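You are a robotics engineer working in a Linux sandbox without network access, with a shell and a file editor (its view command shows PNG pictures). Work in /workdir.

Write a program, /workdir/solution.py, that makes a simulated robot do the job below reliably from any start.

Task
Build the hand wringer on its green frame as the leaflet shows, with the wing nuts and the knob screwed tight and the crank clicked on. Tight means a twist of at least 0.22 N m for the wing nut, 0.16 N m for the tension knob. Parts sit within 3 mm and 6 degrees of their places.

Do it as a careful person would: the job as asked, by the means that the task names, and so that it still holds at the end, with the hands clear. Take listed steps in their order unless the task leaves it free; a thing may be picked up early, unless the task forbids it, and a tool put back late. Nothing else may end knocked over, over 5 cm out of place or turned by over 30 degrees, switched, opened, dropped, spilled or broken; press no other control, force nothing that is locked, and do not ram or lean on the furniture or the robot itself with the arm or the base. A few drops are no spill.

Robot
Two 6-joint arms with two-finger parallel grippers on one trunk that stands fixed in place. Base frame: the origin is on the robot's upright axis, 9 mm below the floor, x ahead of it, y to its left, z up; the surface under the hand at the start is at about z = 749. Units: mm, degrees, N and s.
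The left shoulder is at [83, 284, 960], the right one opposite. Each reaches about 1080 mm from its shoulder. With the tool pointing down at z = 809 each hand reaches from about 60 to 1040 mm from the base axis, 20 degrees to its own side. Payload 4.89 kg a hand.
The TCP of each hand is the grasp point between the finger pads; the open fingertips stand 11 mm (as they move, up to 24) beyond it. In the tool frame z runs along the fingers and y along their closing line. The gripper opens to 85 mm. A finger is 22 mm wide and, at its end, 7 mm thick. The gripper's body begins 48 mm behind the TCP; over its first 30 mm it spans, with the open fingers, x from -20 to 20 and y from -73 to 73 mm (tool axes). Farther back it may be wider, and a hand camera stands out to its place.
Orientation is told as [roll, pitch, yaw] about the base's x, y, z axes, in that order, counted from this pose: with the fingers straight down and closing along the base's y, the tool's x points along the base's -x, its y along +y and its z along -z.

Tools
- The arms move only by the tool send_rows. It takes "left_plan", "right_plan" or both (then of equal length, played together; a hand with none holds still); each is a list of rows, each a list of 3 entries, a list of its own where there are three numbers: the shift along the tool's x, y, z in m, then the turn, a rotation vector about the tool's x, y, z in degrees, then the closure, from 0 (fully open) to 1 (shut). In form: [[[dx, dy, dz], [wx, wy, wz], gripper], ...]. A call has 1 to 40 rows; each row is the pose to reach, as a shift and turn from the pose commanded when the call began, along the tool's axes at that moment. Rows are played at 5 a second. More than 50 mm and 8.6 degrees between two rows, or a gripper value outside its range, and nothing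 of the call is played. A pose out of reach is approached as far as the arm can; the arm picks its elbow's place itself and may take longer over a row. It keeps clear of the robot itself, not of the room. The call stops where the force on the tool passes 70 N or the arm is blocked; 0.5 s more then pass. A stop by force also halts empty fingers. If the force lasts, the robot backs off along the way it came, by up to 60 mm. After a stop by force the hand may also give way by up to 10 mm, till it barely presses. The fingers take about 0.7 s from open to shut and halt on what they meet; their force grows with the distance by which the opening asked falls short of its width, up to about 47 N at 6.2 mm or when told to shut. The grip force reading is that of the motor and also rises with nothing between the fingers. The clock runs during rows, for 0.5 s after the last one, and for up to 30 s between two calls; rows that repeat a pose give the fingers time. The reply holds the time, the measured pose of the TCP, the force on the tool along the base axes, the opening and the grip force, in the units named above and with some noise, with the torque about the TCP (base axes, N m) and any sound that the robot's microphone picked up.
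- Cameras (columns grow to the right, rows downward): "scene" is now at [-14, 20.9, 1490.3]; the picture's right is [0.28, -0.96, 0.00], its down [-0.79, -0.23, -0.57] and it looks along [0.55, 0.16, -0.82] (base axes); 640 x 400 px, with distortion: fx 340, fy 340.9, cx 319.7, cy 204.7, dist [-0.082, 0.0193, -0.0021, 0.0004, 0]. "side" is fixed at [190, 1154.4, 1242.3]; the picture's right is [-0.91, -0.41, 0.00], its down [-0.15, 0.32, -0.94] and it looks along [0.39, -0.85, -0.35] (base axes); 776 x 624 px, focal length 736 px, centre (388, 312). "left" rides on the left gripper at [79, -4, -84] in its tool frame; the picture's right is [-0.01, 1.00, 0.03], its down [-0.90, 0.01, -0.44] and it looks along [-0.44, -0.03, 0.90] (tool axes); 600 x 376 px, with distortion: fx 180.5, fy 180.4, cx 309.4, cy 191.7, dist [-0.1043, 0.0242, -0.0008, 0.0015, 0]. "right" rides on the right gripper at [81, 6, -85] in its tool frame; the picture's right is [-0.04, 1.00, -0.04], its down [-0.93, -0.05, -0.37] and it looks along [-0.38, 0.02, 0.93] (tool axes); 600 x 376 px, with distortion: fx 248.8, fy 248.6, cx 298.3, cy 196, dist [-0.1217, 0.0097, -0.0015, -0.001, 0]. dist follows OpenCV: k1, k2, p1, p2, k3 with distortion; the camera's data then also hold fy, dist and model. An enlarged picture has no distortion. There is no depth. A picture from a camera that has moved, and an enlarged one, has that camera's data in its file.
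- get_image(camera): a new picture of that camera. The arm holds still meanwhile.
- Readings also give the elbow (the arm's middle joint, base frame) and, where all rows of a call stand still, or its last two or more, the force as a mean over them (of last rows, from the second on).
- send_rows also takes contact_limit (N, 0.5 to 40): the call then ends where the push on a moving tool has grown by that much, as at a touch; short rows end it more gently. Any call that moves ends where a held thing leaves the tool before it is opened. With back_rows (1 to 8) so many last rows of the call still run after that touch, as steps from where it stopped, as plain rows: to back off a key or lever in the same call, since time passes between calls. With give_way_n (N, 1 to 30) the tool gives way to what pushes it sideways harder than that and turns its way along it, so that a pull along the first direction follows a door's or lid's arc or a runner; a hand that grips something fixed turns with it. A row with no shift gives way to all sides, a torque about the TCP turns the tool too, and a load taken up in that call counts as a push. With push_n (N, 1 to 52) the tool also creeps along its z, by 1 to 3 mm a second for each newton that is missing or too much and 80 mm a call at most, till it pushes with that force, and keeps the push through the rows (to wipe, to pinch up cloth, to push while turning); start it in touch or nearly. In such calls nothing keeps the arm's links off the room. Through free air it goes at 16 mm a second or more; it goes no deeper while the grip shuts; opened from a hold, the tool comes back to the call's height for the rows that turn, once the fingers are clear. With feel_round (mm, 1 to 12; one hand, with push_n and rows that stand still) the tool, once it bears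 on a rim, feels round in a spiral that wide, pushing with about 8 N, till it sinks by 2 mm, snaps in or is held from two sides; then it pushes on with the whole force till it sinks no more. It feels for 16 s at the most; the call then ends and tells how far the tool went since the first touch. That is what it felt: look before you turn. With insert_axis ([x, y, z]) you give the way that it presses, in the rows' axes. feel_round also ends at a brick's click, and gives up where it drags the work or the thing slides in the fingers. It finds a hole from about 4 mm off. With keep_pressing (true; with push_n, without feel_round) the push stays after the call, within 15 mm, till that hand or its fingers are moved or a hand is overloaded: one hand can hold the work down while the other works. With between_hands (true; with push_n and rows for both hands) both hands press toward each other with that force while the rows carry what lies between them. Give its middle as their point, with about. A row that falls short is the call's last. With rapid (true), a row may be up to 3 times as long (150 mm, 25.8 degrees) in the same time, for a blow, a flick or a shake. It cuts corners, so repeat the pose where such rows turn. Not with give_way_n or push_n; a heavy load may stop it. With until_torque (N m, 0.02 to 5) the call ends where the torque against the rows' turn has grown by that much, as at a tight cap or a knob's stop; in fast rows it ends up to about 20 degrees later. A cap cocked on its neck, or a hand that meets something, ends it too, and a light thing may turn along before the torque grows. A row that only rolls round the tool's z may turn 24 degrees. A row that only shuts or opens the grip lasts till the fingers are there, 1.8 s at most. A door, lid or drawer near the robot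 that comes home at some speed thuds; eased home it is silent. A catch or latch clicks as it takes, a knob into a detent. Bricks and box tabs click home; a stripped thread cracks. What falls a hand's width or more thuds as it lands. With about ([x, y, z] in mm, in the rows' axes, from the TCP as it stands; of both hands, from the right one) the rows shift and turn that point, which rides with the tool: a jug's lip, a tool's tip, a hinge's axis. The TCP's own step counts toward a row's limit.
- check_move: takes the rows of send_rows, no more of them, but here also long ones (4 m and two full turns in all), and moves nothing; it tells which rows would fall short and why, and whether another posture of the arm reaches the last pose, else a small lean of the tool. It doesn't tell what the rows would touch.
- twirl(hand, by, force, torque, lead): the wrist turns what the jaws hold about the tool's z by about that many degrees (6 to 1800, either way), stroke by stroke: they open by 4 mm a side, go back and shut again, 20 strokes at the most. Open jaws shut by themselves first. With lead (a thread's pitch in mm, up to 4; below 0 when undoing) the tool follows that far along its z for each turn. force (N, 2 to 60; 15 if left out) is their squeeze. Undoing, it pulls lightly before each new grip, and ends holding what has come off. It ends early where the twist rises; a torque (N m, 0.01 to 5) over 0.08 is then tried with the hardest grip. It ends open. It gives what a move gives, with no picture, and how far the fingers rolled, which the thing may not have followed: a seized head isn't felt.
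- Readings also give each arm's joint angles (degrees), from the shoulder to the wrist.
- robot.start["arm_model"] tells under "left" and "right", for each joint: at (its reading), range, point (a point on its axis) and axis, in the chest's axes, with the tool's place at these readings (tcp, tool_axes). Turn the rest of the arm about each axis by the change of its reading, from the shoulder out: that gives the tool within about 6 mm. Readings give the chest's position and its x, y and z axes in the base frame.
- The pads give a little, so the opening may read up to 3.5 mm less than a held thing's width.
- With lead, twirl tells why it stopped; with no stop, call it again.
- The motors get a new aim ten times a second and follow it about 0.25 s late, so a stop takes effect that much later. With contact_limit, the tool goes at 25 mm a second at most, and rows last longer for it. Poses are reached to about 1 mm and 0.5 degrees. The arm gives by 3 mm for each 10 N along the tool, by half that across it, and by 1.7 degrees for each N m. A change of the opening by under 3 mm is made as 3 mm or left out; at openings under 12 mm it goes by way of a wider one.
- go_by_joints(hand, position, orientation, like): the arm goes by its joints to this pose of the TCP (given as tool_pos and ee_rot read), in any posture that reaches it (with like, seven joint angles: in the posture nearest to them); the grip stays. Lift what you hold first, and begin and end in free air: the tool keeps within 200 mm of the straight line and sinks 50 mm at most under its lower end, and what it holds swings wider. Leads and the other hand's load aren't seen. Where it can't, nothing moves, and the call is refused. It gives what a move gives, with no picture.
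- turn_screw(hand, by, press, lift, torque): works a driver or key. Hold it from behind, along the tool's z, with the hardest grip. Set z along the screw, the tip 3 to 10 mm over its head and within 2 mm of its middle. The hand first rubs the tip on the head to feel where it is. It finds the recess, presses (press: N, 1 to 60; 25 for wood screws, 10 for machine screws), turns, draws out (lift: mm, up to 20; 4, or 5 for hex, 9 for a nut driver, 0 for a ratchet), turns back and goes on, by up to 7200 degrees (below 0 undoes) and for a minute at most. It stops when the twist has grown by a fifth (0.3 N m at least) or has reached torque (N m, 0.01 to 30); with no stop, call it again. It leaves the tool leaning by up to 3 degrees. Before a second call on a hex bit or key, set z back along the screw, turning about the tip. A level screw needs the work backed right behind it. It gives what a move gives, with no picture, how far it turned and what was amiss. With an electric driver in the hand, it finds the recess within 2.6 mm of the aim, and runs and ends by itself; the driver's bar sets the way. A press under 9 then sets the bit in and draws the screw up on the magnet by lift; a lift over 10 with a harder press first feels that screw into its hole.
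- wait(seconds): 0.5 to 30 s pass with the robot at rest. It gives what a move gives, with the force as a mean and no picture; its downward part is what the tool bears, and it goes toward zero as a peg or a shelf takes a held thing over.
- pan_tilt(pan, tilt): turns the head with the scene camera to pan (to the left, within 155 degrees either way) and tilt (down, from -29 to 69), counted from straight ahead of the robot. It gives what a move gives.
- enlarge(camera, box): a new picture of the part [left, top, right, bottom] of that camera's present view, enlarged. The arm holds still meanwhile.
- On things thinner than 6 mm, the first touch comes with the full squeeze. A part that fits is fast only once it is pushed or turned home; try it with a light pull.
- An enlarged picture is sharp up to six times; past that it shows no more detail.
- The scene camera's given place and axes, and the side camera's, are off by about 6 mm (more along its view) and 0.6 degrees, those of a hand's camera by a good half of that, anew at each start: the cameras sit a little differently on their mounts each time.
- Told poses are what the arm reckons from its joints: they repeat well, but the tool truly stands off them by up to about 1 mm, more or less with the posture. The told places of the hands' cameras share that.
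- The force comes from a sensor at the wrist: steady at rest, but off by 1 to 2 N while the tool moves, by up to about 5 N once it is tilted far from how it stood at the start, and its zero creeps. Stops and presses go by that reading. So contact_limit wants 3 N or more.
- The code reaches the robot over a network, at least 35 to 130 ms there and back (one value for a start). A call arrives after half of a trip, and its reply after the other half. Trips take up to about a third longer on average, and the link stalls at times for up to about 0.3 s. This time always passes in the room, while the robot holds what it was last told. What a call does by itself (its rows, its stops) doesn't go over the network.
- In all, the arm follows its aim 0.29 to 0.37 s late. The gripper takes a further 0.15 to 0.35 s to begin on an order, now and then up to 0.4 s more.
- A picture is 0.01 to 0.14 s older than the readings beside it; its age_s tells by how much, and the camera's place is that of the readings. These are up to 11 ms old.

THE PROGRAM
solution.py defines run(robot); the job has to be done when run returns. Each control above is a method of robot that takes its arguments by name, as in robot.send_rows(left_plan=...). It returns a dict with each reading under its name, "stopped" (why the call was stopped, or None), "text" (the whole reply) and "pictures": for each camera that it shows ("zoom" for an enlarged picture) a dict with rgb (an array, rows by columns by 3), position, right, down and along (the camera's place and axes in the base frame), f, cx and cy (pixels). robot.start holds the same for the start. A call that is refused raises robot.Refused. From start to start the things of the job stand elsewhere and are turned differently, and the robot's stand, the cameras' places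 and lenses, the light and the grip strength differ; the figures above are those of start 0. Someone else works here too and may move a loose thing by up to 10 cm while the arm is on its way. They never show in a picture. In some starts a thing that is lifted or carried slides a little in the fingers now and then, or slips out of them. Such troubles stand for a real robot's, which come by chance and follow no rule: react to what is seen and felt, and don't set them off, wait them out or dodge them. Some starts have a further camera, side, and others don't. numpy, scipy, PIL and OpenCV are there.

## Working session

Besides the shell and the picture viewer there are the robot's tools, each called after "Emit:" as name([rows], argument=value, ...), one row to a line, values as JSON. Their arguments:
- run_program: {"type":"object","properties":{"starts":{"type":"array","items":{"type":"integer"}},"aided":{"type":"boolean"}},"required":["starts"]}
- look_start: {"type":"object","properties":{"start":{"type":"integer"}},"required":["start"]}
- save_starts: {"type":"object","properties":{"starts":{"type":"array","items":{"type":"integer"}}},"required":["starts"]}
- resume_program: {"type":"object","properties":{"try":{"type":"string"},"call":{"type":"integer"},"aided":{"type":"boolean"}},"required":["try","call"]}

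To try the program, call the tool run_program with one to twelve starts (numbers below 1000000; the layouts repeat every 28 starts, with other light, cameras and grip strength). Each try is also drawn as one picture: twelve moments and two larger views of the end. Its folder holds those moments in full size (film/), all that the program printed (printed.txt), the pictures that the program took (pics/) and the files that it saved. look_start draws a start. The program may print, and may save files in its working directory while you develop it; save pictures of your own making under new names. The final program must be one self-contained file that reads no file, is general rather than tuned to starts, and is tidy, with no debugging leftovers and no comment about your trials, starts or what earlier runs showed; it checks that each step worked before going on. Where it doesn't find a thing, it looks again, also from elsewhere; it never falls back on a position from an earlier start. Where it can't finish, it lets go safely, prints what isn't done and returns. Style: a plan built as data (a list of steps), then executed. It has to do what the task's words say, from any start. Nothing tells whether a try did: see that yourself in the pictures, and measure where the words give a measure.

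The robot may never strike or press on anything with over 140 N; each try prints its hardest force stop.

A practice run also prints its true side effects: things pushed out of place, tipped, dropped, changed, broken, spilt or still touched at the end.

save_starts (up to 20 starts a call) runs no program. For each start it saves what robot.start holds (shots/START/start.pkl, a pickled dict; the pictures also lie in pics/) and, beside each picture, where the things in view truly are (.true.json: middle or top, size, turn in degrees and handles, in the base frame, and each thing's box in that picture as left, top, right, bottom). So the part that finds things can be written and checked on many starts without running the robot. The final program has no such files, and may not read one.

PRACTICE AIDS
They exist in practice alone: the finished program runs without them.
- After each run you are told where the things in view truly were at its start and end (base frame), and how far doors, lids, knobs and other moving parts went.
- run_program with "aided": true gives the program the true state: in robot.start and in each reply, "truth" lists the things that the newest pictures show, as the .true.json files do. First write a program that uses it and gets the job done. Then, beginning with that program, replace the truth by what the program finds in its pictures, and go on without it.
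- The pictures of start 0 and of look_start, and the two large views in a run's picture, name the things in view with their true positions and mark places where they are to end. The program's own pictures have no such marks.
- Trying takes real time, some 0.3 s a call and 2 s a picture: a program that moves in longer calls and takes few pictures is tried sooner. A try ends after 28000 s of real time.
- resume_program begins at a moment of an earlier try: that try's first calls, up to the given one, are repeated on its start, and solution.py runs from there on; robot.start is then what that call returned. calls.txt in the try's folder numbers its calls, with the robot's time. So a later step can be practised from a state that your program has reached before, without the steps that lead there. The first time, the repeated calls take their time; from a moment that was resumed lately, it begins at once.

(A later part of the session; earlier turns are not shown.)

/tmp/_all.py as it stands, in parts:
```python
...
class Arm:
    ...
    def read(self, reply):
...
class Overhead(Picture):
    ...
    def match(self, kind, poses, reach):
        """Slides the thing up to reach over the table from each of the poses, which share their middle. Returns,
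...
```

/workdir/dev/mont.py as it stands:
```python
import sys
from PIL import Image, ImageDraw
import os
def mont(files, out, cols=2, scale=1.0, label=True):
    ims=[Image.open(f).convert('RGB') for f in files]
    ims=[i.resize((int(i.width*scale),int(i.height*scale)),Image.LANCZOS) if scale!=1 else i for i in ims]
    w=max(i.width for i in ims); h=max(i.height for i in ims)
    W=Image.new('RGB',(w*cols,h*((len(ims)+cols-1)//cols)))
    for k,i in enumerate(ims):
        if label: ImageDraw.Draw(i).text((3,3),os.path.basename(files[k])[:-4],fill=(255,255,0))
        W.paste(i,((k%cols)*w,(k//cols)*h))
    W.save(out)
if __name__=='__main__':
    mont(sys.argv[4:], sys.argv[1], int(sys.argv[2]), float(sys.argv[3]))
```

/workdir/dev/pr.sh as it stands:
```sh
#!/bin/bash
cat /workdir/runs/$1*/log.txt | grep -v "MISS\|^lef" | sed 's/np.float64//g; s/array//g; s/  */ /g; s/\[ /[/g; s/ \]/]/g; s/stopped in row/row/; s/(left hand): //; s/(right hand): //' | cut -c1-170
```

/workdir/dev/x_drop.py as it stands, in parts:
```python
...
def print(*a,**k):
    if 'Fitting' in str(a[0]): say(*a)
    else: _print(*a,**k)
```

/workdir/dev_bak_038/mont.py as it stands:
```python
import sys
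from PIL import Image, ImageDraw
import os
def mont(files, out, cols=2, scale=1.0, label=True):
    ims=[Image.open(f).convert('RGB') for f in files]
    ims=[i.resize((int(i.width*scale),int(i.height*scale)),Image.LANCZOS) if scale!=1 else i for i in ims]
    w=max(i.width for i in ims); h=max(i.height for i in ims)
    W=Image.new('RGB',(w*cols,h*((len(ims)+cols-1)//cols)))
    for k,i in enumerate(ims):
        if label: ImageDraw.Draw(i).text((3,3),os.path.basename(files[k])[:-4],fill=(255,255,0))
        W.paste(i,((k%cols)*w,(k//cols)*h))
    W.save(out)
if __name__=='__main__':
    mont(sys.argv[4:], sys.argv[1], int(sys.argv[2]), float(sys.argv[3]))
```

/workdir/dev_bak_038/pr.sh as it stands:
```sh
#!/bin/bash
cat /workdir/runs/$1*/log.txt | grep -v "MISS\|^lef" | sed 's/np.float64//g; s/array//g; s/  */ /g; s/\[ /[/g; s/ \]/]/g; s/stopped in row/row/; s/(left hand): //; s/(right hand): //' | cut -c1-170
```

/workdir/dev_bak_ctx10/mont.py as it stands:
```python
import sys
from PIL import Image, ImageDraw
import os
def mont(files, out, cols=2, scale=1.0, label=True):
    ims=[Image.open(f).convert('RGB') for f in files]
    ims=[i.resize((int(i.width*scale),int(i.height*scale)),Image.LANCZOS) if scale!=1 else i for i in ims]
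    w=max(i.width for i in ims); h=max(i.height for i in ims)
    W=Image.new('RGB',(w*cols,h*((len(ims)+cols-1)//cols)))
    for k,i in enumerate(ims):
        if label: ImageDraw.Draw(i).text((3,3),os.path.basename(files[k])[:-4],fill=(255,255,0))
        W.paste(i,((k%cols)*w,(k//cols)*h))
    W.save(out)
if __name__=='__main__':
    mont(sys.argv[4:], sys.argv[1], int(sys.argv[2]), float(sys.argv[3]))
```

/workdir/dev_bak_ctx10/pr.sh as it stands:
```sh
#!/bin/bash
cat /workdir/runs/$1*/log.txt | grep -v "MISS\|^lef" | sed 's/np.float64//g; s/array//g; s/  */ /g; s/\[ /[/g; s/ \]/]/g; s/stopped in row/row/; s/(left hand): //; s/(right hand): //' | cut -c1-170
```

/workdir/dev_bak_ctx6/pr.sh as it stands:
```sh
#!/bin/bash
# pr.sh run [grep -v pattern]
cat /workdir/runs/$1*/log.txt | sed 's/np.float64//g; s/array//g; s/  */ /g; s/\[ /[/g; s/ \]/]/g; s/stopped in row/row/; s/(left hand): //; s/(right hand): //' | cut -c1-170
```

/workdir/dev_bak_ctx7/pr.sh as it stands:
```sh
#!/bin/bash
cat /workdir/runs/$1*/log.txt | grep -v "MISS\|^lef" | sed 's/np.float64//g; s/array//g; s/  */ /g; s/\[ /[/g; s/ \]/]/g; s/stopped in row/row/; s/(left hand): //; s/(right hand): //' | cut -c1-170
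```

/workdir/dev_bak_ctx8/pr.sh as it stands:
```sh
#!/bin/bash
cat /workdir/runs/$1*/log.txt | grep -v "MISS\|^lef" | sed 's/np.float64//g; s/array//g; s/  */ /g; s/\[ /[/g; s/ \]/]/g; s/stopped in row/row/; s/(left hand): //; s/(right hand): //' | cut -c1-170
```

View /tmp/m1.png

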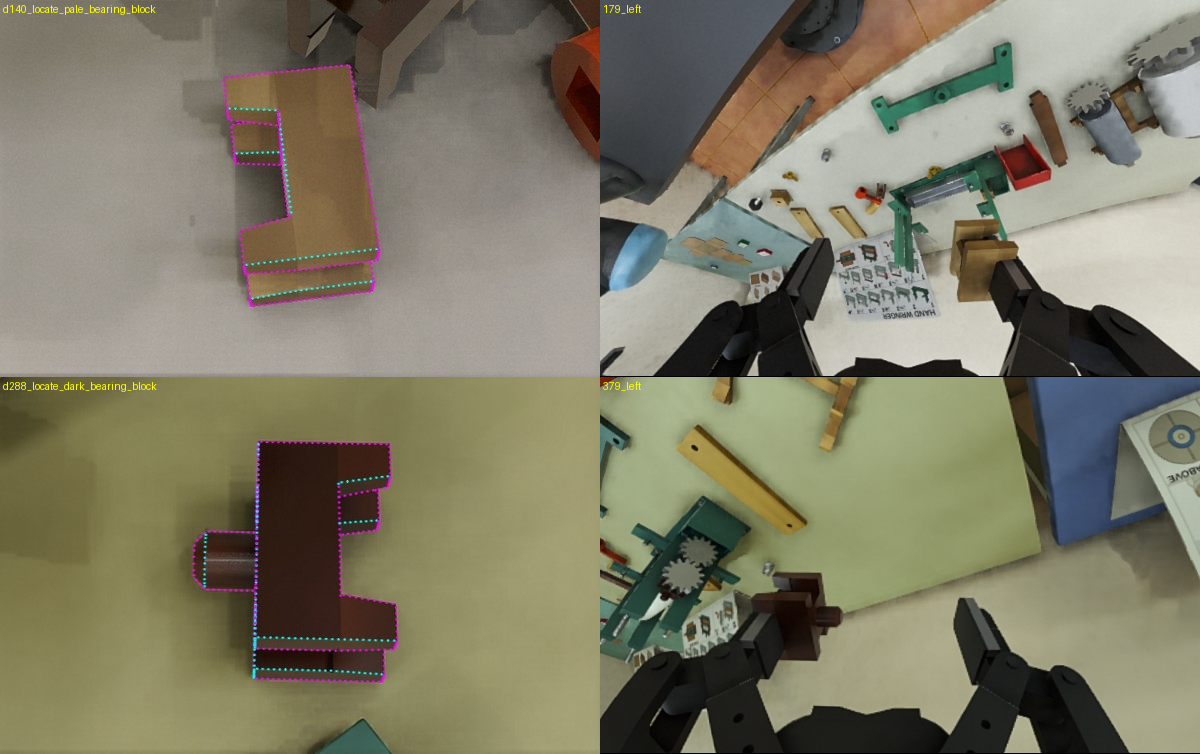

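```bash
cd /workdir/dev; sed -n 135,275p p2_parts.py
```

```text
def spins(step, height=0.0):
    """Turns about z in these steps; with a height, also those of a part of that height turned upside down."""
    flips = [UPRIGHT] + [shift(z=height) @ turn(y=180)] * bool(height)
    return [flip @ turn(z=angle) for flip in flips for angle in range(0, 360, step)]


UPRIGHT = np.eye(4)


@dataclass(eq=False)
class Kind:
    name: str
    paints: str                   # of its solids, in order; the last one is for all the rest
    shape: Shape
    hollow: Shape = None          # its shape with the inner walls, where only these tell which way up it lies
    count: int = 1
    twins: tuple = (UPRIGHT,)     # turns that leave it the same
    faces: tuple = (UPRIGHT,)     # turns from its own axes to the ways in which it lies; it is set down on the first
    tumbled: tuple = ()           # further ways in which it may come to lie
    toppling: tuple = ()          # leans from which it topples onto the first face
    holds: tuple = ()             # grasps with which it is fitted
    others: tuple = ()            # further grasps, to move it or to turn it over on the table
    raised: float = 0.0           # how far above the table it is kept
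    round: bool = False           # whether its turn about its own z is of no account
    play: float = 90.0            # how far a round thing may be turned against the fingers that take it
    ragged: float = 0.0           # the share of its outline that shows no edge
    wrench: Grasp = None          # the grasp with which it is screwed down
    pitch: float = 0.0

    def __post_init__(self):
        self.faces = [self.resting(face, self.raised) for face in self.faces]
        self.tumbled = [self.resting(face, 0) for face in self.tumbled]
        self.toppling = [self.resting(face, 0) for face in self.toppling]

    def resting(self, face, height):
        x, y, _ = apply(face, self.shape.centre)
        return shift(-x, -y, height - apply(face, self.shape.corners)[:, 2].min()) @ face


LITTLE = (0, -15, 15)
SLIGHT = LITTLE + (-30, 30)
HALFWAY = (-45, 45, -37, 37, -53, 53)

FRAME = Kind("frame", "green", frame_shape())
UPPER_FRAME = Shape([solid for solid in FRAME.shape.solids if solid[:, 2].max() > 15], step=6.0)
PAN = Kind(
    "drip pan", "steel", Shape([np.vstack([pan_outline(0, 0), pan_outline(0, 21.7)])], [(pan_outline(2, 21.7), Z)]),
    hollow=Shape([box(pm(23.9), pm(83.9), (0, 2))] + mirrored([box((23.9, 25.9), pm(82), (0, 21.7))], 0)
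                 + mirrored([box(pm(22), (83.9, 85.9), (0, 21.7))], 1)),
    twins=spins(180), tumbled=[turn(x=180), turn(x=90), turn(y=90)],
    holds=pinches(along((22, 10, 35), 15), X, 52, (6,), LITTLE),
    others=pinches(along((0, 45), 15), X, 52, (6,), SLIGHT) + pinches(along((66,), 11), X, 52, (6, 1.5), ALL_ROUND)
    + pinches(along((0, 35), 7), X, 52, (6,), SLIGHT, Z)
    + pinches([(-14, y, 11) for y in (0, 70)], Z, 21.7, (6,), (0,) + HALFWAY, X))
PALE = Kind(
    "pale bearing block", "wood", Shape(bearing_solids(), step=1.0),
    count=2, twins=spins(180), tumbled=[turn(x=90), turn(y=90), turn(x=180)],
    holds=pinches([(0, 0, 9.5)], Y, 23.4, (4.5, 1.5, -0.5), SLIGHT + (-45, 45, -53, 53)),
    others=pinches([(0, 0, 9.5)], Y, 23.4, (4.5, 0), ALL_ROUND) + pinches([(0, 0, 9.5)], X, 36, (4.5, 0), ALL_ROUND))
DARK = Kind(
    "dark bearing block", "brown",
    Shape([solid * [1, 1, -1] + [0, 0, 23] for solid in bearing_solids()] + [peg(5.2, 23, 34, chamfer=2)], step=1.0),
    count=2, twins=spins(180), tumbled=[turn(x=90), turn(y=90), turn(x=126), turn(y=143.4)],
    holds=pinches([(0, 0, 17)], Y, 23.4, (4,), SLIGHT),
    others=pinches([(0, 0, 16)], Y, 23.4, (5, 0), ALL_ROUND) + pinches([(0, 0, 16)], X, 36, (5, 0), ALL_ROUND))
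SPRING = Kind(
    "coil spring", "wire", Shape([lathe([(9, 1), (9, 27)])], [rim(6.8, (0, 0, 27)), rim(6.8, (0, 0, 1), side=-1)], step=1.0),
    count=2, twins=spins(30, 28), tumbled=[turn(x=90)], raised=1.0, round=True, ragged=0.15,
    holds=pinches([(0, 0, 17)], Y, 18.4, (5,), SLIGHT),
    others=pinches([(0, 0, 16)], Y, 18.4, (5, 0, -1.5), ALL_ROUND))
GREY = Kind(
    "grey roller", "grey steel", Shape(roller_solids() + [lathe([(6.3, -139), (6.3, -120.5)], axis=1)]),
    tumbled=[turn(x=0.8)], raised=4.9,
    holds=[grasp for grasp in pinches(along((12, -12), 0), X, 46, (11,), pm(15) + pm(22))      # its near end in view
           if grasp.pose[1, 3] * grasp.pose[1, 0] > 0 < grasp.pose[2, 0]])
WHITE = Kind("white roller", "white steel", Shape(roller_solids()), tumbled=[turn(x=0.8)], raised=4.9, holds=GREY.holds)
BAR = Kind(
    "pressure bar", "brown", Shape([box(pm(14.8), pm(98.4), (0, 12))] + mirrored([box(pm(9.7), (98.4, 115.2), (0, 12))], 1)),
    twins=spins(180, 12), tumbled=[turn(y=90)], toppling=[turn(y=40)],
    holds=pinches(along((0, 20, 40), 7), X, 30, (4.5, 2), LITTLE),
    others=pinches(along((60, 80), 7), X, 30, (4.5, 0), SLIGHT) + pinches([(-8, y, 6) for y in (0, 60)], Z, 12, (4,), (0,), X))
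GUARD = Kind(
    "gear guard", "red",
    Shape([box(pm(31.9), (12.4, 14.9), (0, 107.7)), box(pm(29.4), (-14.9, 12.4), (105.2, 107.7))]
          + mirrored([box((29.4, 31.9), (-14.9, 12.4), (0, 107.7))], 0)),
    tumbled=[turn(x=90), turn(x=-90), turn(y=90), turn(y=-90), turn(x=180)],
    holds=pinches([(0, 3, 97)], X, 64, (8,), SLIGHT),
    others=pinches([(0, 0, 95), (0, 0, 80)], X, 64, (8, 4), ALL_ROUND) + pinches([(-22, 0, 99), (22, 0, 99)], Y, 29.8, (8,), ALL_ROUND))
BRIDGE = Kind(
    "top bridge", "green",
    Shape([box(pm(13.9), pm(93.6), (0, 12)), lathe([(13, 12), (13, 20)])] + mirrored([box(pm(35.9), (93.6, 116.4), (0, 12))], 1),
          [rim(4.75, (x, y, 12)) for x in pm(26) for y in pm(POST_Y)] + [rim(6.6, (0, 0, 20))]),
    twins=spins(180), tumbled=[turn(x=175.6), turn(x=90), turn(y=90)], toppling=[turn(y=40)],
    holds=pinches(along((0, 20, 40), 7), X, 28, (4.5, 2), LITTLE),
    others=pinches(along((60, 75), 7), X, 28, (4.5, 0), SLIGHT) + pinches(along((101,), 6), X, 72, (4, -4.5), ALL_ROUND)
    + pinches(along((25, 60), 5), X, 28, (4.5,), LITTLE, Z) + pinches([(-6, y, 6) for y in pm(30)], Z, 12, (8,), (0,), X))
NUT = Kind(
    "wing nut", "brass", Shape(nut_solids(), [rim(3.9, (0, 0, 0), side=-1), rim(3.9, (0, 0, 11))], step=1.0),
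    count=2, twins=spins(180), faces=[UPRIGHT] + [turn(x=90) @ turn(z=roll) for roll in (0, -21, 21)],
    tumbled=[turn(x=125)], toppling=[turn(x=36)], round=True, play=7,
    holds=pinches([(0, 0, 10.5)], X, 39.8, (1.3, -0.2, -1.9, -3.5), (0,) + HALFWAY),
    others=pinches([(0, 0, 15)], X, 39.8, (2.2, 1), (-118, 118)) + pinches([(0, 0, 19)], X, 39.8, (7,), (-90, 90)),
    wrench=pinches([(0, 0, 16.5)], X, 39.8, (8,))[0], pitch=1.25)
KNOB = Kind(
    "tension knob", "black steel", Shape(knob_solids(), step=1.0),
    twins=spins(60), faces=[turn(x=90) @ turn(z=90), turn(x=90)], tumbled=[turn(x=72), turn(x=180)], round=True,
    holds=[grasp for grasp in pinches([(0, 0, 55)], Y, 38.9, (8,), HALFWAY) if grasp.pose[2, 0] < 0],      # its shaft in view
    others=pinches([(0, 0, 55)], Y, 38.9, (8, -4), ALL_ROUND) + pinches([(0, 0, 30), (0, 0, 15)], Y, 9.8, (4,), ALL_ROUND)
    + pinches([(0, 12, 53.5)], Z, 14, (4,), SLIGHT, -Y),
    wrench=pinches([(0, 0, 55)], Y, 38.9, (12,))[0], pitch=1.5)
BOARD = Kind(
    "feed board", "wood", Shape([box(pm(26), pm(97), (0, 12))], [rim(4.25, (0, y, 12)) for y in pm(82)]),
    count=2, twins=spins(180), tumbled=[turn(y=90)], toppling=[turn(y=40)],
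    holds=[grasp for depth, tilts in ((4.5, (0,)), (2.5, pm(15)), (0, pm(30)), (-1.5, pm(37)))
           for grasp in pinches(along((0, 25, -25, 50, -50), 7), X, 52, (depth,), tilts)],
    others=pinches(along((75,), 7), X, 52, (4.5, 0), SLIGHT) + pinches([(-16, y, 6) for y in (0, *pm(60))], Z, 12, (8,), (0,), X))
CRANK = Kind(
    "crank", "red red wood",
    Shape([lathe([(12.8, -23.5), (12.8, 0)], axis=1), box((0, 65.5), (-21.8, -12.2), pm(4.8)),
           lathe([(8.8, -21.8), (13, -32), (13, -76), (9, -82)], (58, 0, 0), axis=1)],
          [(box(pm(5.85), (0,), pm(5.85))[[0, 1, 3, 2]], Y)], step=1.5),
    tumbled=[turn(y=180)],
    holds=[g for side in (-Z, Z) for g in pinches([(58, -45, 0), (58, -62, 0)], X, 26, (10, 7, 5), SLIGHT, side)],
    others=[g for side in (-Z, Z) for g in pinches([(28, -17, 0)], Y, 9.8, (9, 4), SLIGHT, side)
            + pinches([(0, -12, 0)], Y, 23.5, (8, 4), SLIGHT, side)])
SQUARE = Shape([np.vstack([box(pm(5.5), (-17.3, 0), pm(5.5)), box(pm(4), (-18.8,), pm(4))]),      # the grey roller's end
                lathe([(9.9, 0), (9.9, 3.5)], axis=1)], step=0.7)
STAND = Kind(
    "wooden stand", "wood", Shape([box(pm(26), pm(26), (0, 3.3)), box(pm(20), pm(20), (3.3, 24))]),
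    twins=spins(90), faces=[UPRIGHT, turn(x=180)])
CRADLE = Kind("cradle", "wood", Shape([box(pm(20), pm(49), (0, 5))] + mirrored([box(pm(72), (48, 62), (0, 8))], 1)))
LEAFLET = Kind("leaflet", "print", leaflet_shape())
ROLLERS = (GREY, WHITE)
FACING = (FRAME, LEAFLET)      # these face the robot
LOOSE = (GUARD, BRIDGE, CRANK, BOARD, BAR, GREY, WHITE, PAN, KNOB, STAND, DARK, NUT, PALE, SPRING)
```

```bash
cd /workdir/dev; for s in 254 261; do echo "=== $s"; ./pr.sh 040_start$s | awk '/^DONE/{buf=""} {buf=buf"\n"$0} END{print buf}' | grep -v "best pose" | cut -c1-170 | uniq | head -24; done
cat > insp.py <<'E'
import glob,re,sys,collections
import numpy as np
D=collections.defaultdict(list)
for R in sorted(r for n in sys.argv[1:] for r in glob.glob(f'/workdir/runs/{n}_*')):
    try: L=open(R+'/log.txt').read().split('\n')
    except: continue
    for l in L:
        m=re.match(r' inspect (\D+) ([\d.]+) ([-\d.]+) .*TRUE\[(.*)\]',l)
        if m:
            t=np.linalg.norm([float(v) for v in m[4].split()]); a,b=float(m[2]),float(m[3])
            if t<12 or a+2*b>1.1: D[m[1],t<12].append((a,b))
for k in sorted(D): print(k[0],'true' if k[1] else 'FALSE',' '.join('%.2f/%.2f'%v for v in sorted(set(D[k]),key=lambda v:(v[0]+2*v[1])*(1 if k[1] else -1))[:9]),len(D[k]))
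E
python3 insp.py 035 036 037 038 039 040
```

```text
=== 254

DONE coil spring 251 601.5 602 82
 sightings coil spring [((0.49), [245.0, -74.0]), ((0.48), [246.0, -71.0]), ((0.23), [488.0, 138.0]), ((0.22), [491.0, 143.0]), ((0.21), [472.0, 392.0])]
 inspect coil spring 0.57 0.33 [245.03 -75.07 749.63] [-0. 1. 0.] TRUE[-0. -0.9 1.4]
 sightings coil spring [((0.47), [623.0, 356.0]), ((0.47), [623.0, 356.0]), ((0.44), [635.0, 355.0]), ((0.44), [635.0, 355.0]), ((0.35), [555.0, 300.0])]
 inspect coil spring 0.2 0.17 [598.57 350.52 749.95] [0. 1. -0.] TRUE[-55.6 -29.5 157.1]
 sightings coil spring [((0.37), [529.0, 379.0]), ((0.36), [529.0, 378.0]), ((0.34), [247.0, -78.0]), ((0.32), [247.0, -70.0]), ((0.3), [591.0, 347.0])]
 sightings coil spring [((0.51), [281.0, -123.0]), ((0.51), [281.0, -123.0]), ((0.45), [300.0, -122.0]), ((0.35), [554.0, 289.0]), ((0.35), [551.0, 290.0])]
 inspect coil spring 0.55 0.42 [280.94 -124.15 759.18] [0.09 0.14 0.99] TRUE[-35.9 48.2 -8.2]
 sightings coil spring [((0.32), [250.0, -73.0]), ((0.3), [582.0, 137.0]), ((0.26), [594.0, 273.0]), ((0.25), [533.0, 386.0]), ((0.24), [291.0, -162.0])]
 sightings coil spring [((0.48), [284.0, -121.0]), ((0.48), [281.0, -123.0]), ((0.48), [281.0, -123.0]), ((0.47), [284.0, -121.0]), ((0.36), [567.0, 123.0])]
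Fitting the coil spring: no coil spring is in sight.
 sightings coil spring [((0.49), [248.0, -68.0]), ((0.49), [248.0, -68.0]), ((0.48), [245.0, -76.0]), ((0.47), [245.0, -76.0]), ((0.24), [489.0, 131.0])]
 inspect coil spring 0.44 0.33 [245.41 -72.54 751.86] [0.13 -0.21 0.97] TRUE[-0.4 -3.5 -0.9]
 sightings coil spring [((0.45), [619.0, 351.0]), ((0.43), [636.0, 356.0]), ((0.36), [554.0, 290.0]), ((0.35), [555.0, 301.0]), ((0.34), [584.0, 311.0])]
 inspect coil spring 0.21 0.17 [598.37 328.44 749.65] [0. 1. -0.] TRUE[-55.4 -7.4 157.4]
 sightings coil spring [((0.36), [248.0, -77.0]), ((0.36), [533.0, 382.0]), ((0.35), [533.0, 382.0]), ((0.33), [247.0, -70.0]), ((0.3), [245.0, -74.0])]
 sightings coil spring [((0.51), [281.0, -123.0]), ((0.51), [281.0, -123.0]), ((0.32), [554.0, 291.0]), ((0.32), [540.0, 298.0]), ((0.32), [540.0, 298.0])]
 inspect coil spring 0.36 0.39 [281.26 -124.22 757.83] [0.24 0.03 0.97] TRUE[-36.3 48.2 -6.8]
 sightings coil spring [((0.34), [285.0, -163.0]), ((0.32), [246.0, -79.0]), ((0.32), [246.0, -79.0]), ((0.3), [583.0, 134.0]), ((0.29), [229.0, -65.0])]
 sightings coil spring [((0.49), [284.0, -121.0]), ((0.49), [284.0, -121.0]), ((0.48), [281.0, -123.0]), ((0.48), [281.0, -123.0]), ((0.36), [568.0, 124.0])]
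Fitting the coil spring: no coil spring is in sight.
SKIPPED coil spring
Not fitted: coil spring, pressure bar, gear guard, top bridge, wing nut, wing nut, tension knob, feed board, feed board, crank.
=== 261

DONE pale bearing block 88 226.9 273 45
 locate grey roller left 0.87 [0.09 -0.16 -0.1 0. -0. 0.02]
 grip False 45.6 46 [-0.32 -0.26 -0.21 -0.05 -0.11 -0.18] [0.6 0.1 0.5]
 locate grey roller left 0.79 [-0.14 0.27 -0.05 0. -0. 0.11]
== grey roller left 1.0 release at 0.0
 HEARD 96 thud, thud
 DROP 97 grey roller 0.0 [767.4 291.1 1060.] [39.46 -206.49 284.27]
Fitting the grey roller: let drop.
 sightings grey roller [((0.64), [870.0, 613.0]), ((0.64), [870.0, 613.0]), ((0.64), [870.0, 613.0]), ((0.64), [870.0, 613.0]), ((0.64), [870.0, 613.0])]
 inspect grey roller 0.83 0.62 [869.57 611.87 769.72] [-0. 0.02 1.] TRUE[7. 7.4 -1.5]
Fitting the grey roller: there is no room to take the grey roller.
 sightings grey roller [((0.63), [870.0, 612.0]), ((0.63), [870.0, 612.0]), ((0.63), [870.0, 612.0]), ((0.63), [870.0, 612.0]), ((0.63), [870.0, 612.0])]
 inspect grey roller 0.81 0.62 [869.71 611.96 769.53] [0. 0.02 1.] TRUE[6.8 7.3 -1.3]
Fitting the grey roller: there is no room to take the grey roller.
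 sightings grey roller [((0.64), [870.0, 611.0]), ((0.64), [870.0, 611.0]), ((0.64), [870.0, 611.0]), ((0.64), [870.0, 611.0]), ((0.64), [870.0, 611.0])]
 inspect grey roller 0.84 0.61 [869.73 611.81 769.9] [-0. 0.02 1.] TRUE[6.8 7.4 -1.7]
Fitting the grey roller: there is no room to take the grey roller.
 sightings grey roller [((0.65), [870.0, 611.0]), ((0.65), [870.0, 611.0]), ((0.65), [870.0, 611.0]), ((0.65), [870.0, 611.0]), ((0.65), [870.0, 611.0])]
 inspect grey roller 0.81 0.61 [869.61 611.96 769.47] [0. 0.02 1.] TRUE[6.9 7.3 -1.3]
Fitting the grey roller: there is no room to take the grey roller.
 sightings grey roller [((0.64), [870.0, 611.0]), ((0.64), [870.0, 611.0]), ((0.64), [870.0, 611.0]), ((0.64), [870.0, 611.0]), ((0.64), [870.0, 611.0])]
 inspect grey roller 0.82 0.61 [869.77 611.71 769.63] [-0. 0.02 1.] TRUE[6.8 7.5 -1.4]
Fitting the grey roller: there is no room to take the grey roller.
coil spring FALSE 0.64/0.47 0.66/0.44 0.53/0.46 0.59/0.40 0.55/0.42 0.46/0.45 0.52/0.42 0.36/0.45 0.39/0.40 12
coil spring true 0.31/0.29 0.32/0.34 0.34/0.34 0.37/0.34 0.44/0.33 0.50/0.33 0.35/0.41 0.40/0.40 0.57/0.33 25
dark bearing block true 0.91/0.49 0.88/0.54 0.86/0.56 0.88/0.57 0.89/0.59 0.92/0.58 0.85/0.62 0.92/0.61 0.91/0.62 14
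drip pan true 0.61/0.67 0.63/0.66 0.67/0.72 0.73/0.73 0.76/0.77 5
feed board true 0.99/0.75 0.94/0.78 0.93/0.81 0.97/0.80 0.95/0.82 5
gear guard true 0.66/0.62 0.69/0.63 0.86/0.79 0.98/0.86 4
grey roller true 0.77/0.63 0.81/0.61 0.80/0.62 0.82/0.61 0.77/0.64 0.83/0.61 0.81/0.62 0.84/0.61 0.83/0.62 17
pale bearing block FALSE 0.92/0.76 0.87/0.41 0.89/0.39 0.90/0.37 0.88/0.38 0.88/0.37 0.87/0.37 0.89/0.36 0.86/0.36 10
pale bearing block true 0.82/0.67 0.92/0.67 0.89/0.69 0.83/0.72 0.90/0.69 0.89/0.70 0.90/0.71 0.93/0.72 8
pressure bar FALSE 0.65/0.54 0.56/0.58 0.56/0.56 0.57/0.51 0.55/0.51 0.55/0.50 0.54/0.50 0.46/0.37 10
pressure bar true 0.89/0.58 0.77/0.66 0.94/0.71 0.91/0.76 0.93/0.76 0.94/0.77 0.88/0.85 7
top bridge true 0.88/0.81 0.88/0.82 0.89/0.82 0.93/0.82 0.95/0.81 5
wing nut FALSE 0.75/0.35 0.66/0.35 0.55/0.40 0.47/0.42 0.44/0.42 0.55/0.35 0.55/0.34 0.44/0.38 0.65/0.27 16
wing nut true 0.89/0.61 0.81/0.66 0.83/0.65 0.86/0.65 0.84/0.66 0.94/0.61 0.91/0.63 0.96/0.62 0.85/0.68 53
```

```bash
cd /workdir/dev; python3 mont.py /tmp/m1.png 2 0.75 $(ls ../runs/040*/d*inspect_coil*.jpg | head -14); grep -h " inspect coil" ../runs/040*/log.txt | head -14 | cut -c1-120; cat p4_see.py
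```

```text
 inspect coil spring 0.64 0.47 [ 280.82 -122.33  758.94] [0.13 0.05 0.99] TRUE[-35.8  46.3  -7.9]
 inspect coil spring 0.09 0.12 [620.55 149.3  749.95] [-0.  1.  0.] TRUE[-375.5 -225.3    1. ]
 inspect coil spring 0.37 0.27 [524.65 383.11 740.2 ] [0.12 0.97 0.22] TRUE[-279.6 -459.1   10.8]
 inspect coil spring 0.31 0.29 [243.91 -71.07 749.76] [ 0.  1. -0.] TRUE[ 1.1 -4.9  1.2]
 inspect coil spring 0.57 0.33 [245.03 -75.07 749.63] [-0.  1.  0.] TRUE[-0.  -0.9  1.4]
 inspect coil spring 0.2 0.17 [598.57 350.52 749.95] [ 0.  1. -0.] TRUE[-55.6 -29.5 157.1]
 inspect coil spring 0.55 0.42 [ 280.94 -124.15  759.18] [0.09 0.14 0.99] TRUE[-35.9  48.2  -8.2]
 inspect coil spring 0.44 0.33 [245.41 -72.54 751.86] [ 0.13 -0.21  0.97] TRUE[-0.4 -3.5 -0.9]
 inspect coil spring 0.21 0.17 [598.37 328.44 749.65] [ 0.  1. -0.] TRUE[-55.4  -7.4 157.4]
 inspect coil spring 0.36 0.39 [ 281.26 -124.22  757.83] [0.24 0.03 0.97] TRUE[-36.3  48.2  -6.8]


# ---------------------------------------------------------------- finding things in pictures

PAINTS = {      # brightness, red over green and green over blue against the table's (logarithms), and their spreads
    "table": ((-0.15, 0.0, 0.0), (0.22, 0.03, 0.04)),
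    "green": ((-0.55, -0.42, -0.05), (0.4, 0.17, 0.11)),
    "red": ((-0.7, 0.85, -0.05), (0.45, 0.3, 0.3)),
    "brass": ((-0.35, 0.14, 0.64), (0.35, 0.1, 0.25)),
    "wood": ((-0.35, 0.21, 0.27), (0.35, 0.115, 0.14)),
    "brown": ((-0.95, 0.25, 0.05), (0.3, 0.16, 0.12)),
    "black": ((-1.2, -0.05, -0.08), (0.35, 0.1, 0.1)),
    "steel": ((-0.3, -0.05, -0.1), (0.42, 0.07, 0.07)),
    "grey": ((-0.45, -0.07, -0.14), (0.22, 0.08, 0.07)),
    "white": ((0.2, -0.045, -0.075), (0.22, 0.07, 0.06))}


def tones(rgb):
    r, g, b = np.moveaxis(np.log(rgb.astype(np.float32) + 8), -1, 0)
    return np.stack([(r + g + b) / 3, r - g, g - b], -1)


def likeness(colours, paint):
    middle, spread = np.float32(PAINTS[paint])
    return np.exp(-0.5 * (((colours - middle) / spread) ** 2).sum(-1))


def table_top(bare, least):
    """The convex hull of the large patches of bare table that are at least so wide."""
    patches = cv2.morphologyEx(cv2.medianBlur(bare.astype(np.uint8), 5), cv2.MORPH_OPEN, np.ones((least, least)))
    outlines = cv2.findContours(patches, cv2.RETR_EXTERNAL, cv2.CHAIN_APPROX_SIMPLE)[0]
    large = [outline for outline in outlines if cv2.contourArea(outline) >= 0.3 * max(map(cv2.contourArea, outlines))]
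    top = np.zeros(bare.shape, np.uint8)
    return cv2.fillConvexPoly(top, cv2.convexHull(np.vstack(large)), 1) if large else top


class Overhead(Picture):
    """A picture redrawn as if its camera looked straight down, with maps (in percent) of the paints and of the edges' directions."""

    def __init__(self, picture, space, screens):
        eye, size = picture.pose[:3, 3], np.array([picture.width, picture.height])
        self.source, self.level, self.low, self.high = picture, space[:, 2].min(), space[:, :2].min(0), space[:, :2].max(0)
        seen = picture.on_level(box((0, 0.5, 1), (0, 0.5, 1), (0,))[:, :2] * size, self.level)
        self.grain = max(0.6, 1 / picture.scale(seen[4]))
        cast = eye + (space - eye) / np.maximum((eye[2] - space[:, 2:]) / (eye[2] - self.level), 0.3)
        low = np.maximum(cast.min(0), seen.min(0))
        high = np.maximum(np.minimum(cast.max(0), seen.max(0)), low + 30)
        xs, ys = np.arange(low[0], high[0], self.grain), np.arange(high[1], low[1], -self.grain)
        ground = np.stack(np.broadcast_arrays(xs, ys[:, None], self.level), -1, dtype=np.float32)
        uv = np.array([picture.project(row) for row in ground], np.float32)
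        super().__init__({"rgb": sample(picture.rgb, uv), "f": (eye[2] - self.level) / self.grain,
                          "cx": (eye[0] - low[0]) / self.grain, "cy": (high[1] - eye[1]) / self.grain}, shift(*eye) @ turn(x=180))
        self.open = picture.inside(uv, 2).astype(np.uint8)
        for shape, pose in screens:
            self.cover(shape, pose)
        colours = tones(cv2.GaussianBlur(self.rgb, (0, 0), 0.7))
        plain = colours[(self.open > 0) & self.within(ground) & (np.abs(colours[..., 1:] - 0.1) < 0.22).all(-1)]
        colours -= np.median(plain, axis=0) if len(plain) else 0
        like = {paint: likeness(colours, paint) for paint in PAINTS}
        rivals = 4 * like["table"] + 0.3 * np.max(list(like.values()), axis=0) + 0.01
        self.maps = {paint: like[paint] / (0.7 * like[paint] + rivals) for paint in PAINTS}
        self.top = table_top((self.open > 0) & self.within(ground) & (like["table"] > 0.07), round(12 / self.grain))
        gx, gy = (cv2.Sobel(self.smooth, cv2.CV_32F, *order, scale=1 / 8) for order in ((1, 0), (0, 1)))
        energy = (gx * gx + gy * gy).sum(-1) + 30
        self.maps["straight"] = cv2.GaussianBlur((gx * gx - gy * gy).sum(-1) / energy, (0, 0), 1)
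        self.maps["slanted"] = cv2.GaussianBlur((2 * gx * gy).sum(-1) / energy, (0, 0), 1)
        neutral = np.exp(-0.5 * (((colours[..., 1:] + 0.05) / 0.15) ** 2).sum(-1))
        self.maps["wire"] = np.maximum(self.maps["steel"], np.maximum(self.maps["black"], (1 - 30 / energy) * neutral))
        self.maps["print"] = np.clip(4 * cv2.blur(1 - 30 / energy, (round(50 / self.grain),) * 2) - 0.6, 0, 1)
        self.maps, self.smooth = {name: np.round(100 * values).astype(np.int8) for name, values in self.maps.items()}, None

    def within(self, points):
        return ((points[..., :2] >= self.low) & (points[..., :2] <= self.high)).all(-1)

    def quality(self, point):
        """How well the point shows: steep and close views are the best."""
        ray = point - self.pose[:3, 3]
        return unit(ray)[2] ** 4 * min(self.source.f[0] / np.linalg.norm(ray), 2.0)

    def outlines(self, shape, pose, origin=0, step=1):
        below = [s for s in (apply(pose, solid) for solid in shape.solids) if s[:, 2].max() < self.pose[2, 3] - 5]
        return [cv2.convexHull(((self.project(s) - origin) / step * 16).astype(np.int32)) for s in below]

    def cover(self, shape, pose):
        """Leaves out what this shape takes up."""
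        taken = np.zeros(self.open.shape, np.uint8)
        for outline in self.outlines(shape, pose):
            cv2.fillConvexPoly(taken, outline, 1, shift=4)
        self.open[cv2.dilate(taken, None, iterations=math.ceil(1.5 / self.grain)) > 0] = 0

    def blots(self, kind, most):
        """The places that look most like the kind's paint, with their strengths."""
        radius = min(kind.shape.radius, 1.5 * np.median(kind.shape.high - kind.shape.low)) / self.grain
        paint = self.maps[kind.paints.split()[0]] * np.float32(0.01) * self.open * (1 if kind in FACING else self.top)
        blur = [cv2.blur(cv2.blur(paint, (n, n)), (n, n)) for n in (2 * round(k * radius) + 1 for k in (0.35, 1.2))]
        strength, found = blur[0] - 0.7 * blur[1], []
        while len(found) < most and strength.max() > 0.06:
            _, best, _, uv = cv2.minMaxLoc(strength)
            cv2.circle(strength, uv, round(radius), 0, -1)
            spot = self.on_level(uv, self.level + apply(kind.faces[0], kind.shape.centre)[2])[0]
            if self.within(spot):
                found.append((best, spot))
        return found

    def stencils(self, kind, pose, origin, step, size):
        """What the maps should hold where the thing has this pose."""
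        paints = kind.paints.split()
        layers = {name: np.zeros((size, size), np.float32) for name in paints + ["open", "straight", "slanted"]}
        for k, outline in enumerate(self.outlines(kind.shape, pose, origin, step)):
            for name in (paints[min(k, len(paints) - 1)], "open"):
                cv2.fillConvexPoly(layers[name], outline, 1, shift=4)
        body = layers["open"]
        ring = cv2.dilate(body, None, iterations=1 + math.ceil(4 / (step * self.grain))) - cv2.dilate(body, None)
        area = sum(layers[name].sum() for name in set(paints)) + 1e-6
        for name in set(paints):
            layers[name] = (layers[name] - 0.7 * ring * layers[name].sum() / (ring.sum() + 1e-6)) / area
        body /= body.sum() + 1e-6
        index, outline = kind.shape.edges_seen(apply(inv(pose), self.pose[:3, 3]), 250)
        points = kind.shape.points[index]
        uv = self.project(apply(pose, points))
        along = self.project(apply(pose, points + kind.shape.along[index])) - uv
        weight = np.linalg.norm(along, axis=1) * kind.shape.weight[index] * np.where(outline, 1, 0.5)
        angle = 2 * np.arctan2(along[:, 1], along[:, 0])
        u, v = np.clip(np.round((uv - origin) / step).astype(int), 0, size - 1).T
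        np.add.at(layers["straight"], (v, u), -np.cos(angle) * weight / weight.sum())
        np.add.at(layers["slanted"], (v, u), -np.sin(angle) * weight / weight.sum())
        return layers

    def match(self, kind, poses, reach):
        """Slides the thing up to reach over the table from each of the poses, which share their middle. Returns,
        for each, the best score (up to 1), the pose with it and the share of the thing that is in view."""
        step = max(1, round(min(kind.shape.radius / 45, reach / 10) / self.grain))
        uv = self.project(np.vstack([apply(pose, box(*zip(kind.shape.low, kind.shape.high))) for pose in poses]))
        uv, slack = np.clip(uv, -300, np.array([self.width, self.height]) + 300), math.ceil(reach / self.grain / step)
        size = math.ceil((np.ptp(uv, axis=0).max() + 12 / self.grain) / step) + 4
        corner = np.round((uv.min(0) + uv.max(0) - size * step) / 2)
        across = size + 2 * slack

        def window(image):
            return cv2.warpAffine(image, np.c_[np.eye(2), slack * step - corner], (across * step,) * 2, flags=cv2.INTER_NEAREST)
        windows, shown, found = {}, window(self.open).astype(np.float32), []
        for pose in poses:
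            layers = self.stencils(kind, pose, corner + (step - 1) / 2, step, size)
            for name in layers.keys() - windows.keys():
                windows[name] = cv2.resize(shown if name == "open" else window(self.maps[name]) * shown / 100,
                                           (across, across), interpolation=cv2.INTER_AREA)
            total = sum(cv2.matchTemplate(windows[name], layer, cv2.TM_CCORR) for name, layer in layers.items() if name != "open")
            _, score, _, (u, v) = cv2.minMaxLoc(total)
            share = (windows["open"][v:v + size, u:u + size] * layers["open"]).sum()
            mm = step / self.scale(apply(pose, kind.shape.centre))
            found.append((score / 2, shift((u - slack) * mm, (slack - v) * mm) @ pose, share))
        return found


def lying(kind, faces, spot, level):
    """The poses, all round, in which a thing may lie at the spot."""
    poses = []
    for face in faces:
        alike = sum(abs((face @ twin @ inv(face))[2, 2] - 1) < 1e-6 for twin in kind.twins)
        count = math.ceil(360 / alike / np.clip(400 / kind.shape.radius, 4, 15))
        poses += [shift(*spot, level) @ turn(z=k * 360 / alike / count) @ face for k in range(count)]
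    return [pose for pose in poses if kind not in FACING or abs(heading(pose[:3, 0])) < 35]


def refine_lying(pictures, kind, pose, reaches, screens, shake=False):
    """Fits a thing that lies on the table; a round one on its side may also have rolled."""
    spin = 0.05 if kind is SPRING else 8
    if kind.round and abs(pose[2, 2]) < 0.7:
        return refine(pictures, kind.shape, pose, (5, 5, 0.6, spin, 0.05, 8), reaches, screens, turn(z=heading(pose[:3, 2])), shake)
    return refine(pictures, kind.shape, pose, (5, 5, 0.3, 0.05, 0.05, spin), reaches, screens, upright(pose), shake)


def rate(views, kind, pose):
    """How well the views bear out that the thing is there."""
    scores, shares = np.array([view.match(kind, [pose], 2.0)[0][::2] for view in views]).T
    weights = np.array([view.quality(apply(pose, kind.shape.centre)) for view in views]) * shares
    return min(1, shares.sum() / 0.8) * (scores @ weights) / (shares @ weights + 1e-6)


def overlap(shape, pose, other, other_pose):
    middle = apply(inv(other_pose) @ pose, [shape.solids[0].mean(0)])
    return other.depth(middle)[0] > -2 or distance(shape, pose, other, other_pose, 1) < -3


def sightings(views, kind, faces, screens, most):
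    """Poses, with their scores, in which the views may show a thing of this kind."""
    blots = [(strength * view.quality(spot) ** 0.5, spot, view) for view in views for strength, spot in view.blots(kind, most)]
    shape, found, tried = kind.shape, [], []
    near = min(shape.radius, 60)
    for _, spot, view in sorted(blots, key=lambda blot: -blot[0]):
        if len(tried) >= 2 * most or sum(np.linalg.norm(spot - other) < near for other in tried) >= 2 \
                or any(score > 0.65 and shape.depth(apply(inv(pose), [spot]))[0] > -8 for score, pose in found):
            continue
        tried.append(spot)
        matches = sorted(view.match(kind, lying(kind, faces, spot[:2], view.level), 0.7 * shape.radius + 8), key=lambda m: -m[0])
        best, first, _ = matches[0]
        rivals = [pose for score, pose, _ in matches if score > max(best - 0.06, 0.3)
                  and all(apart(pose, first @ twin)[1] > 50 for twin in kind.twins)]
        middle = apply(first, shape.centre)
        showing = [v for v in views if v is not view and v.source.inside(v.source.project(middle), -near * v.source.scale(middle))[0]]
        showing = [view] + sorted(showing, key=lambda v: -v.quality(middle))[:4]
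        reach = 2 * max(view.grain, shape.radius / 45)
        for pose in [first] + rivals[:1]:
            pose, _ = refine_lying([v.source for v in showing], kind, pose, (reach + 2, reach, 2), screens)
            found.append((rate(showing, kind, pose), pose))
    return found


def search(views, wanted, known, leasts):
    """Looks for the wanted kinds (one entry a thing) among the known shapes; returns the kinds and poses found."""
    wanted, known, found = list(wanted), list(known), []
    for least in leasts:
        rated = [(*seen, kind) for kind in dict.fromkeys(wanted)
                 for seen in sightings(views, kind, kind.faces, known, wanted.count(kind) + 1 + (least < 0.5) + 3 * (kind is FRAME))]
        for score, pose, kind in sorted(rated, key=lambda r: -r[0]):
            if score > least - 0.06 * (kind in (GREY, WHITE)) and kind in wanted and not any(overlap(kind.shape, pose, *other) for other in known):
                wanted.remove(kind)
                known.append((kind.shape, pose))
                found.append((kind, pose, score))
                for view in views:
                    view.cover(kind.shape, pose)
    return found


def best_pose(views, kind, guess, screens):
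    """How the thing lies, on whichever face or propped up, by close views from several sides; and that fit's support."""
    shape, pictures = kind.shape, [view.source for view in views]
    middle = apply(guess, shape.centre)
    steepest = max(views, key=lambda view: view.quality(middle))
    starts = [guess]
    for face in kind.faces + kind.tumbled:
        matches = sorted(steepest.match(kind, lying(kind, [face], middle[:2], steepest.level), 25), key=lambda m: -m[0])
        for _ in range(2):
            starts += [pose for _, pose, _ in matches[:1]]
            matches = [m for m in matches if all(apart(m[1], starts[-1] @ twin)[1] > 50 for twin in kind.twins)]

    def worth(fit):
        edges = sum(evidence(picture, kind.hollow or shape, fit[0], screens) for picture in pictures)
        return max(edges, 1) * fit[1] * rate(views, kind, fit[0]) ** 2
    flat = sorted((refine_lying(pictures, kind, start, (5, 3, 2, 1, 0.6), screens) for start in starts), key=worth)
    ray = (steepest.pose[:3, 3] - middle) / (steepest.pose[2, 3] - middle[2])
    propped = max((refine(pictures, shape, shift(*ray * height) @ pose, (6, 6, 6, 12, 12, 12), (8, 5, 4, 3, 2, 1, 0.6), screens)
                   for pose, _ in flat[-4:] for height in (2, 10)), key=worth)
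    say("  best pose", [(round(worth(f)), round(f[1], 2), round(rate(views, kind, f[0]), 2), f[0][2, :3].round(1).tolist()) for f in flat[-4:] + [propped]])      # dev
    return propped if worth(propped) > 1.4 * worth(flat[-1]) else flat[-1]
```

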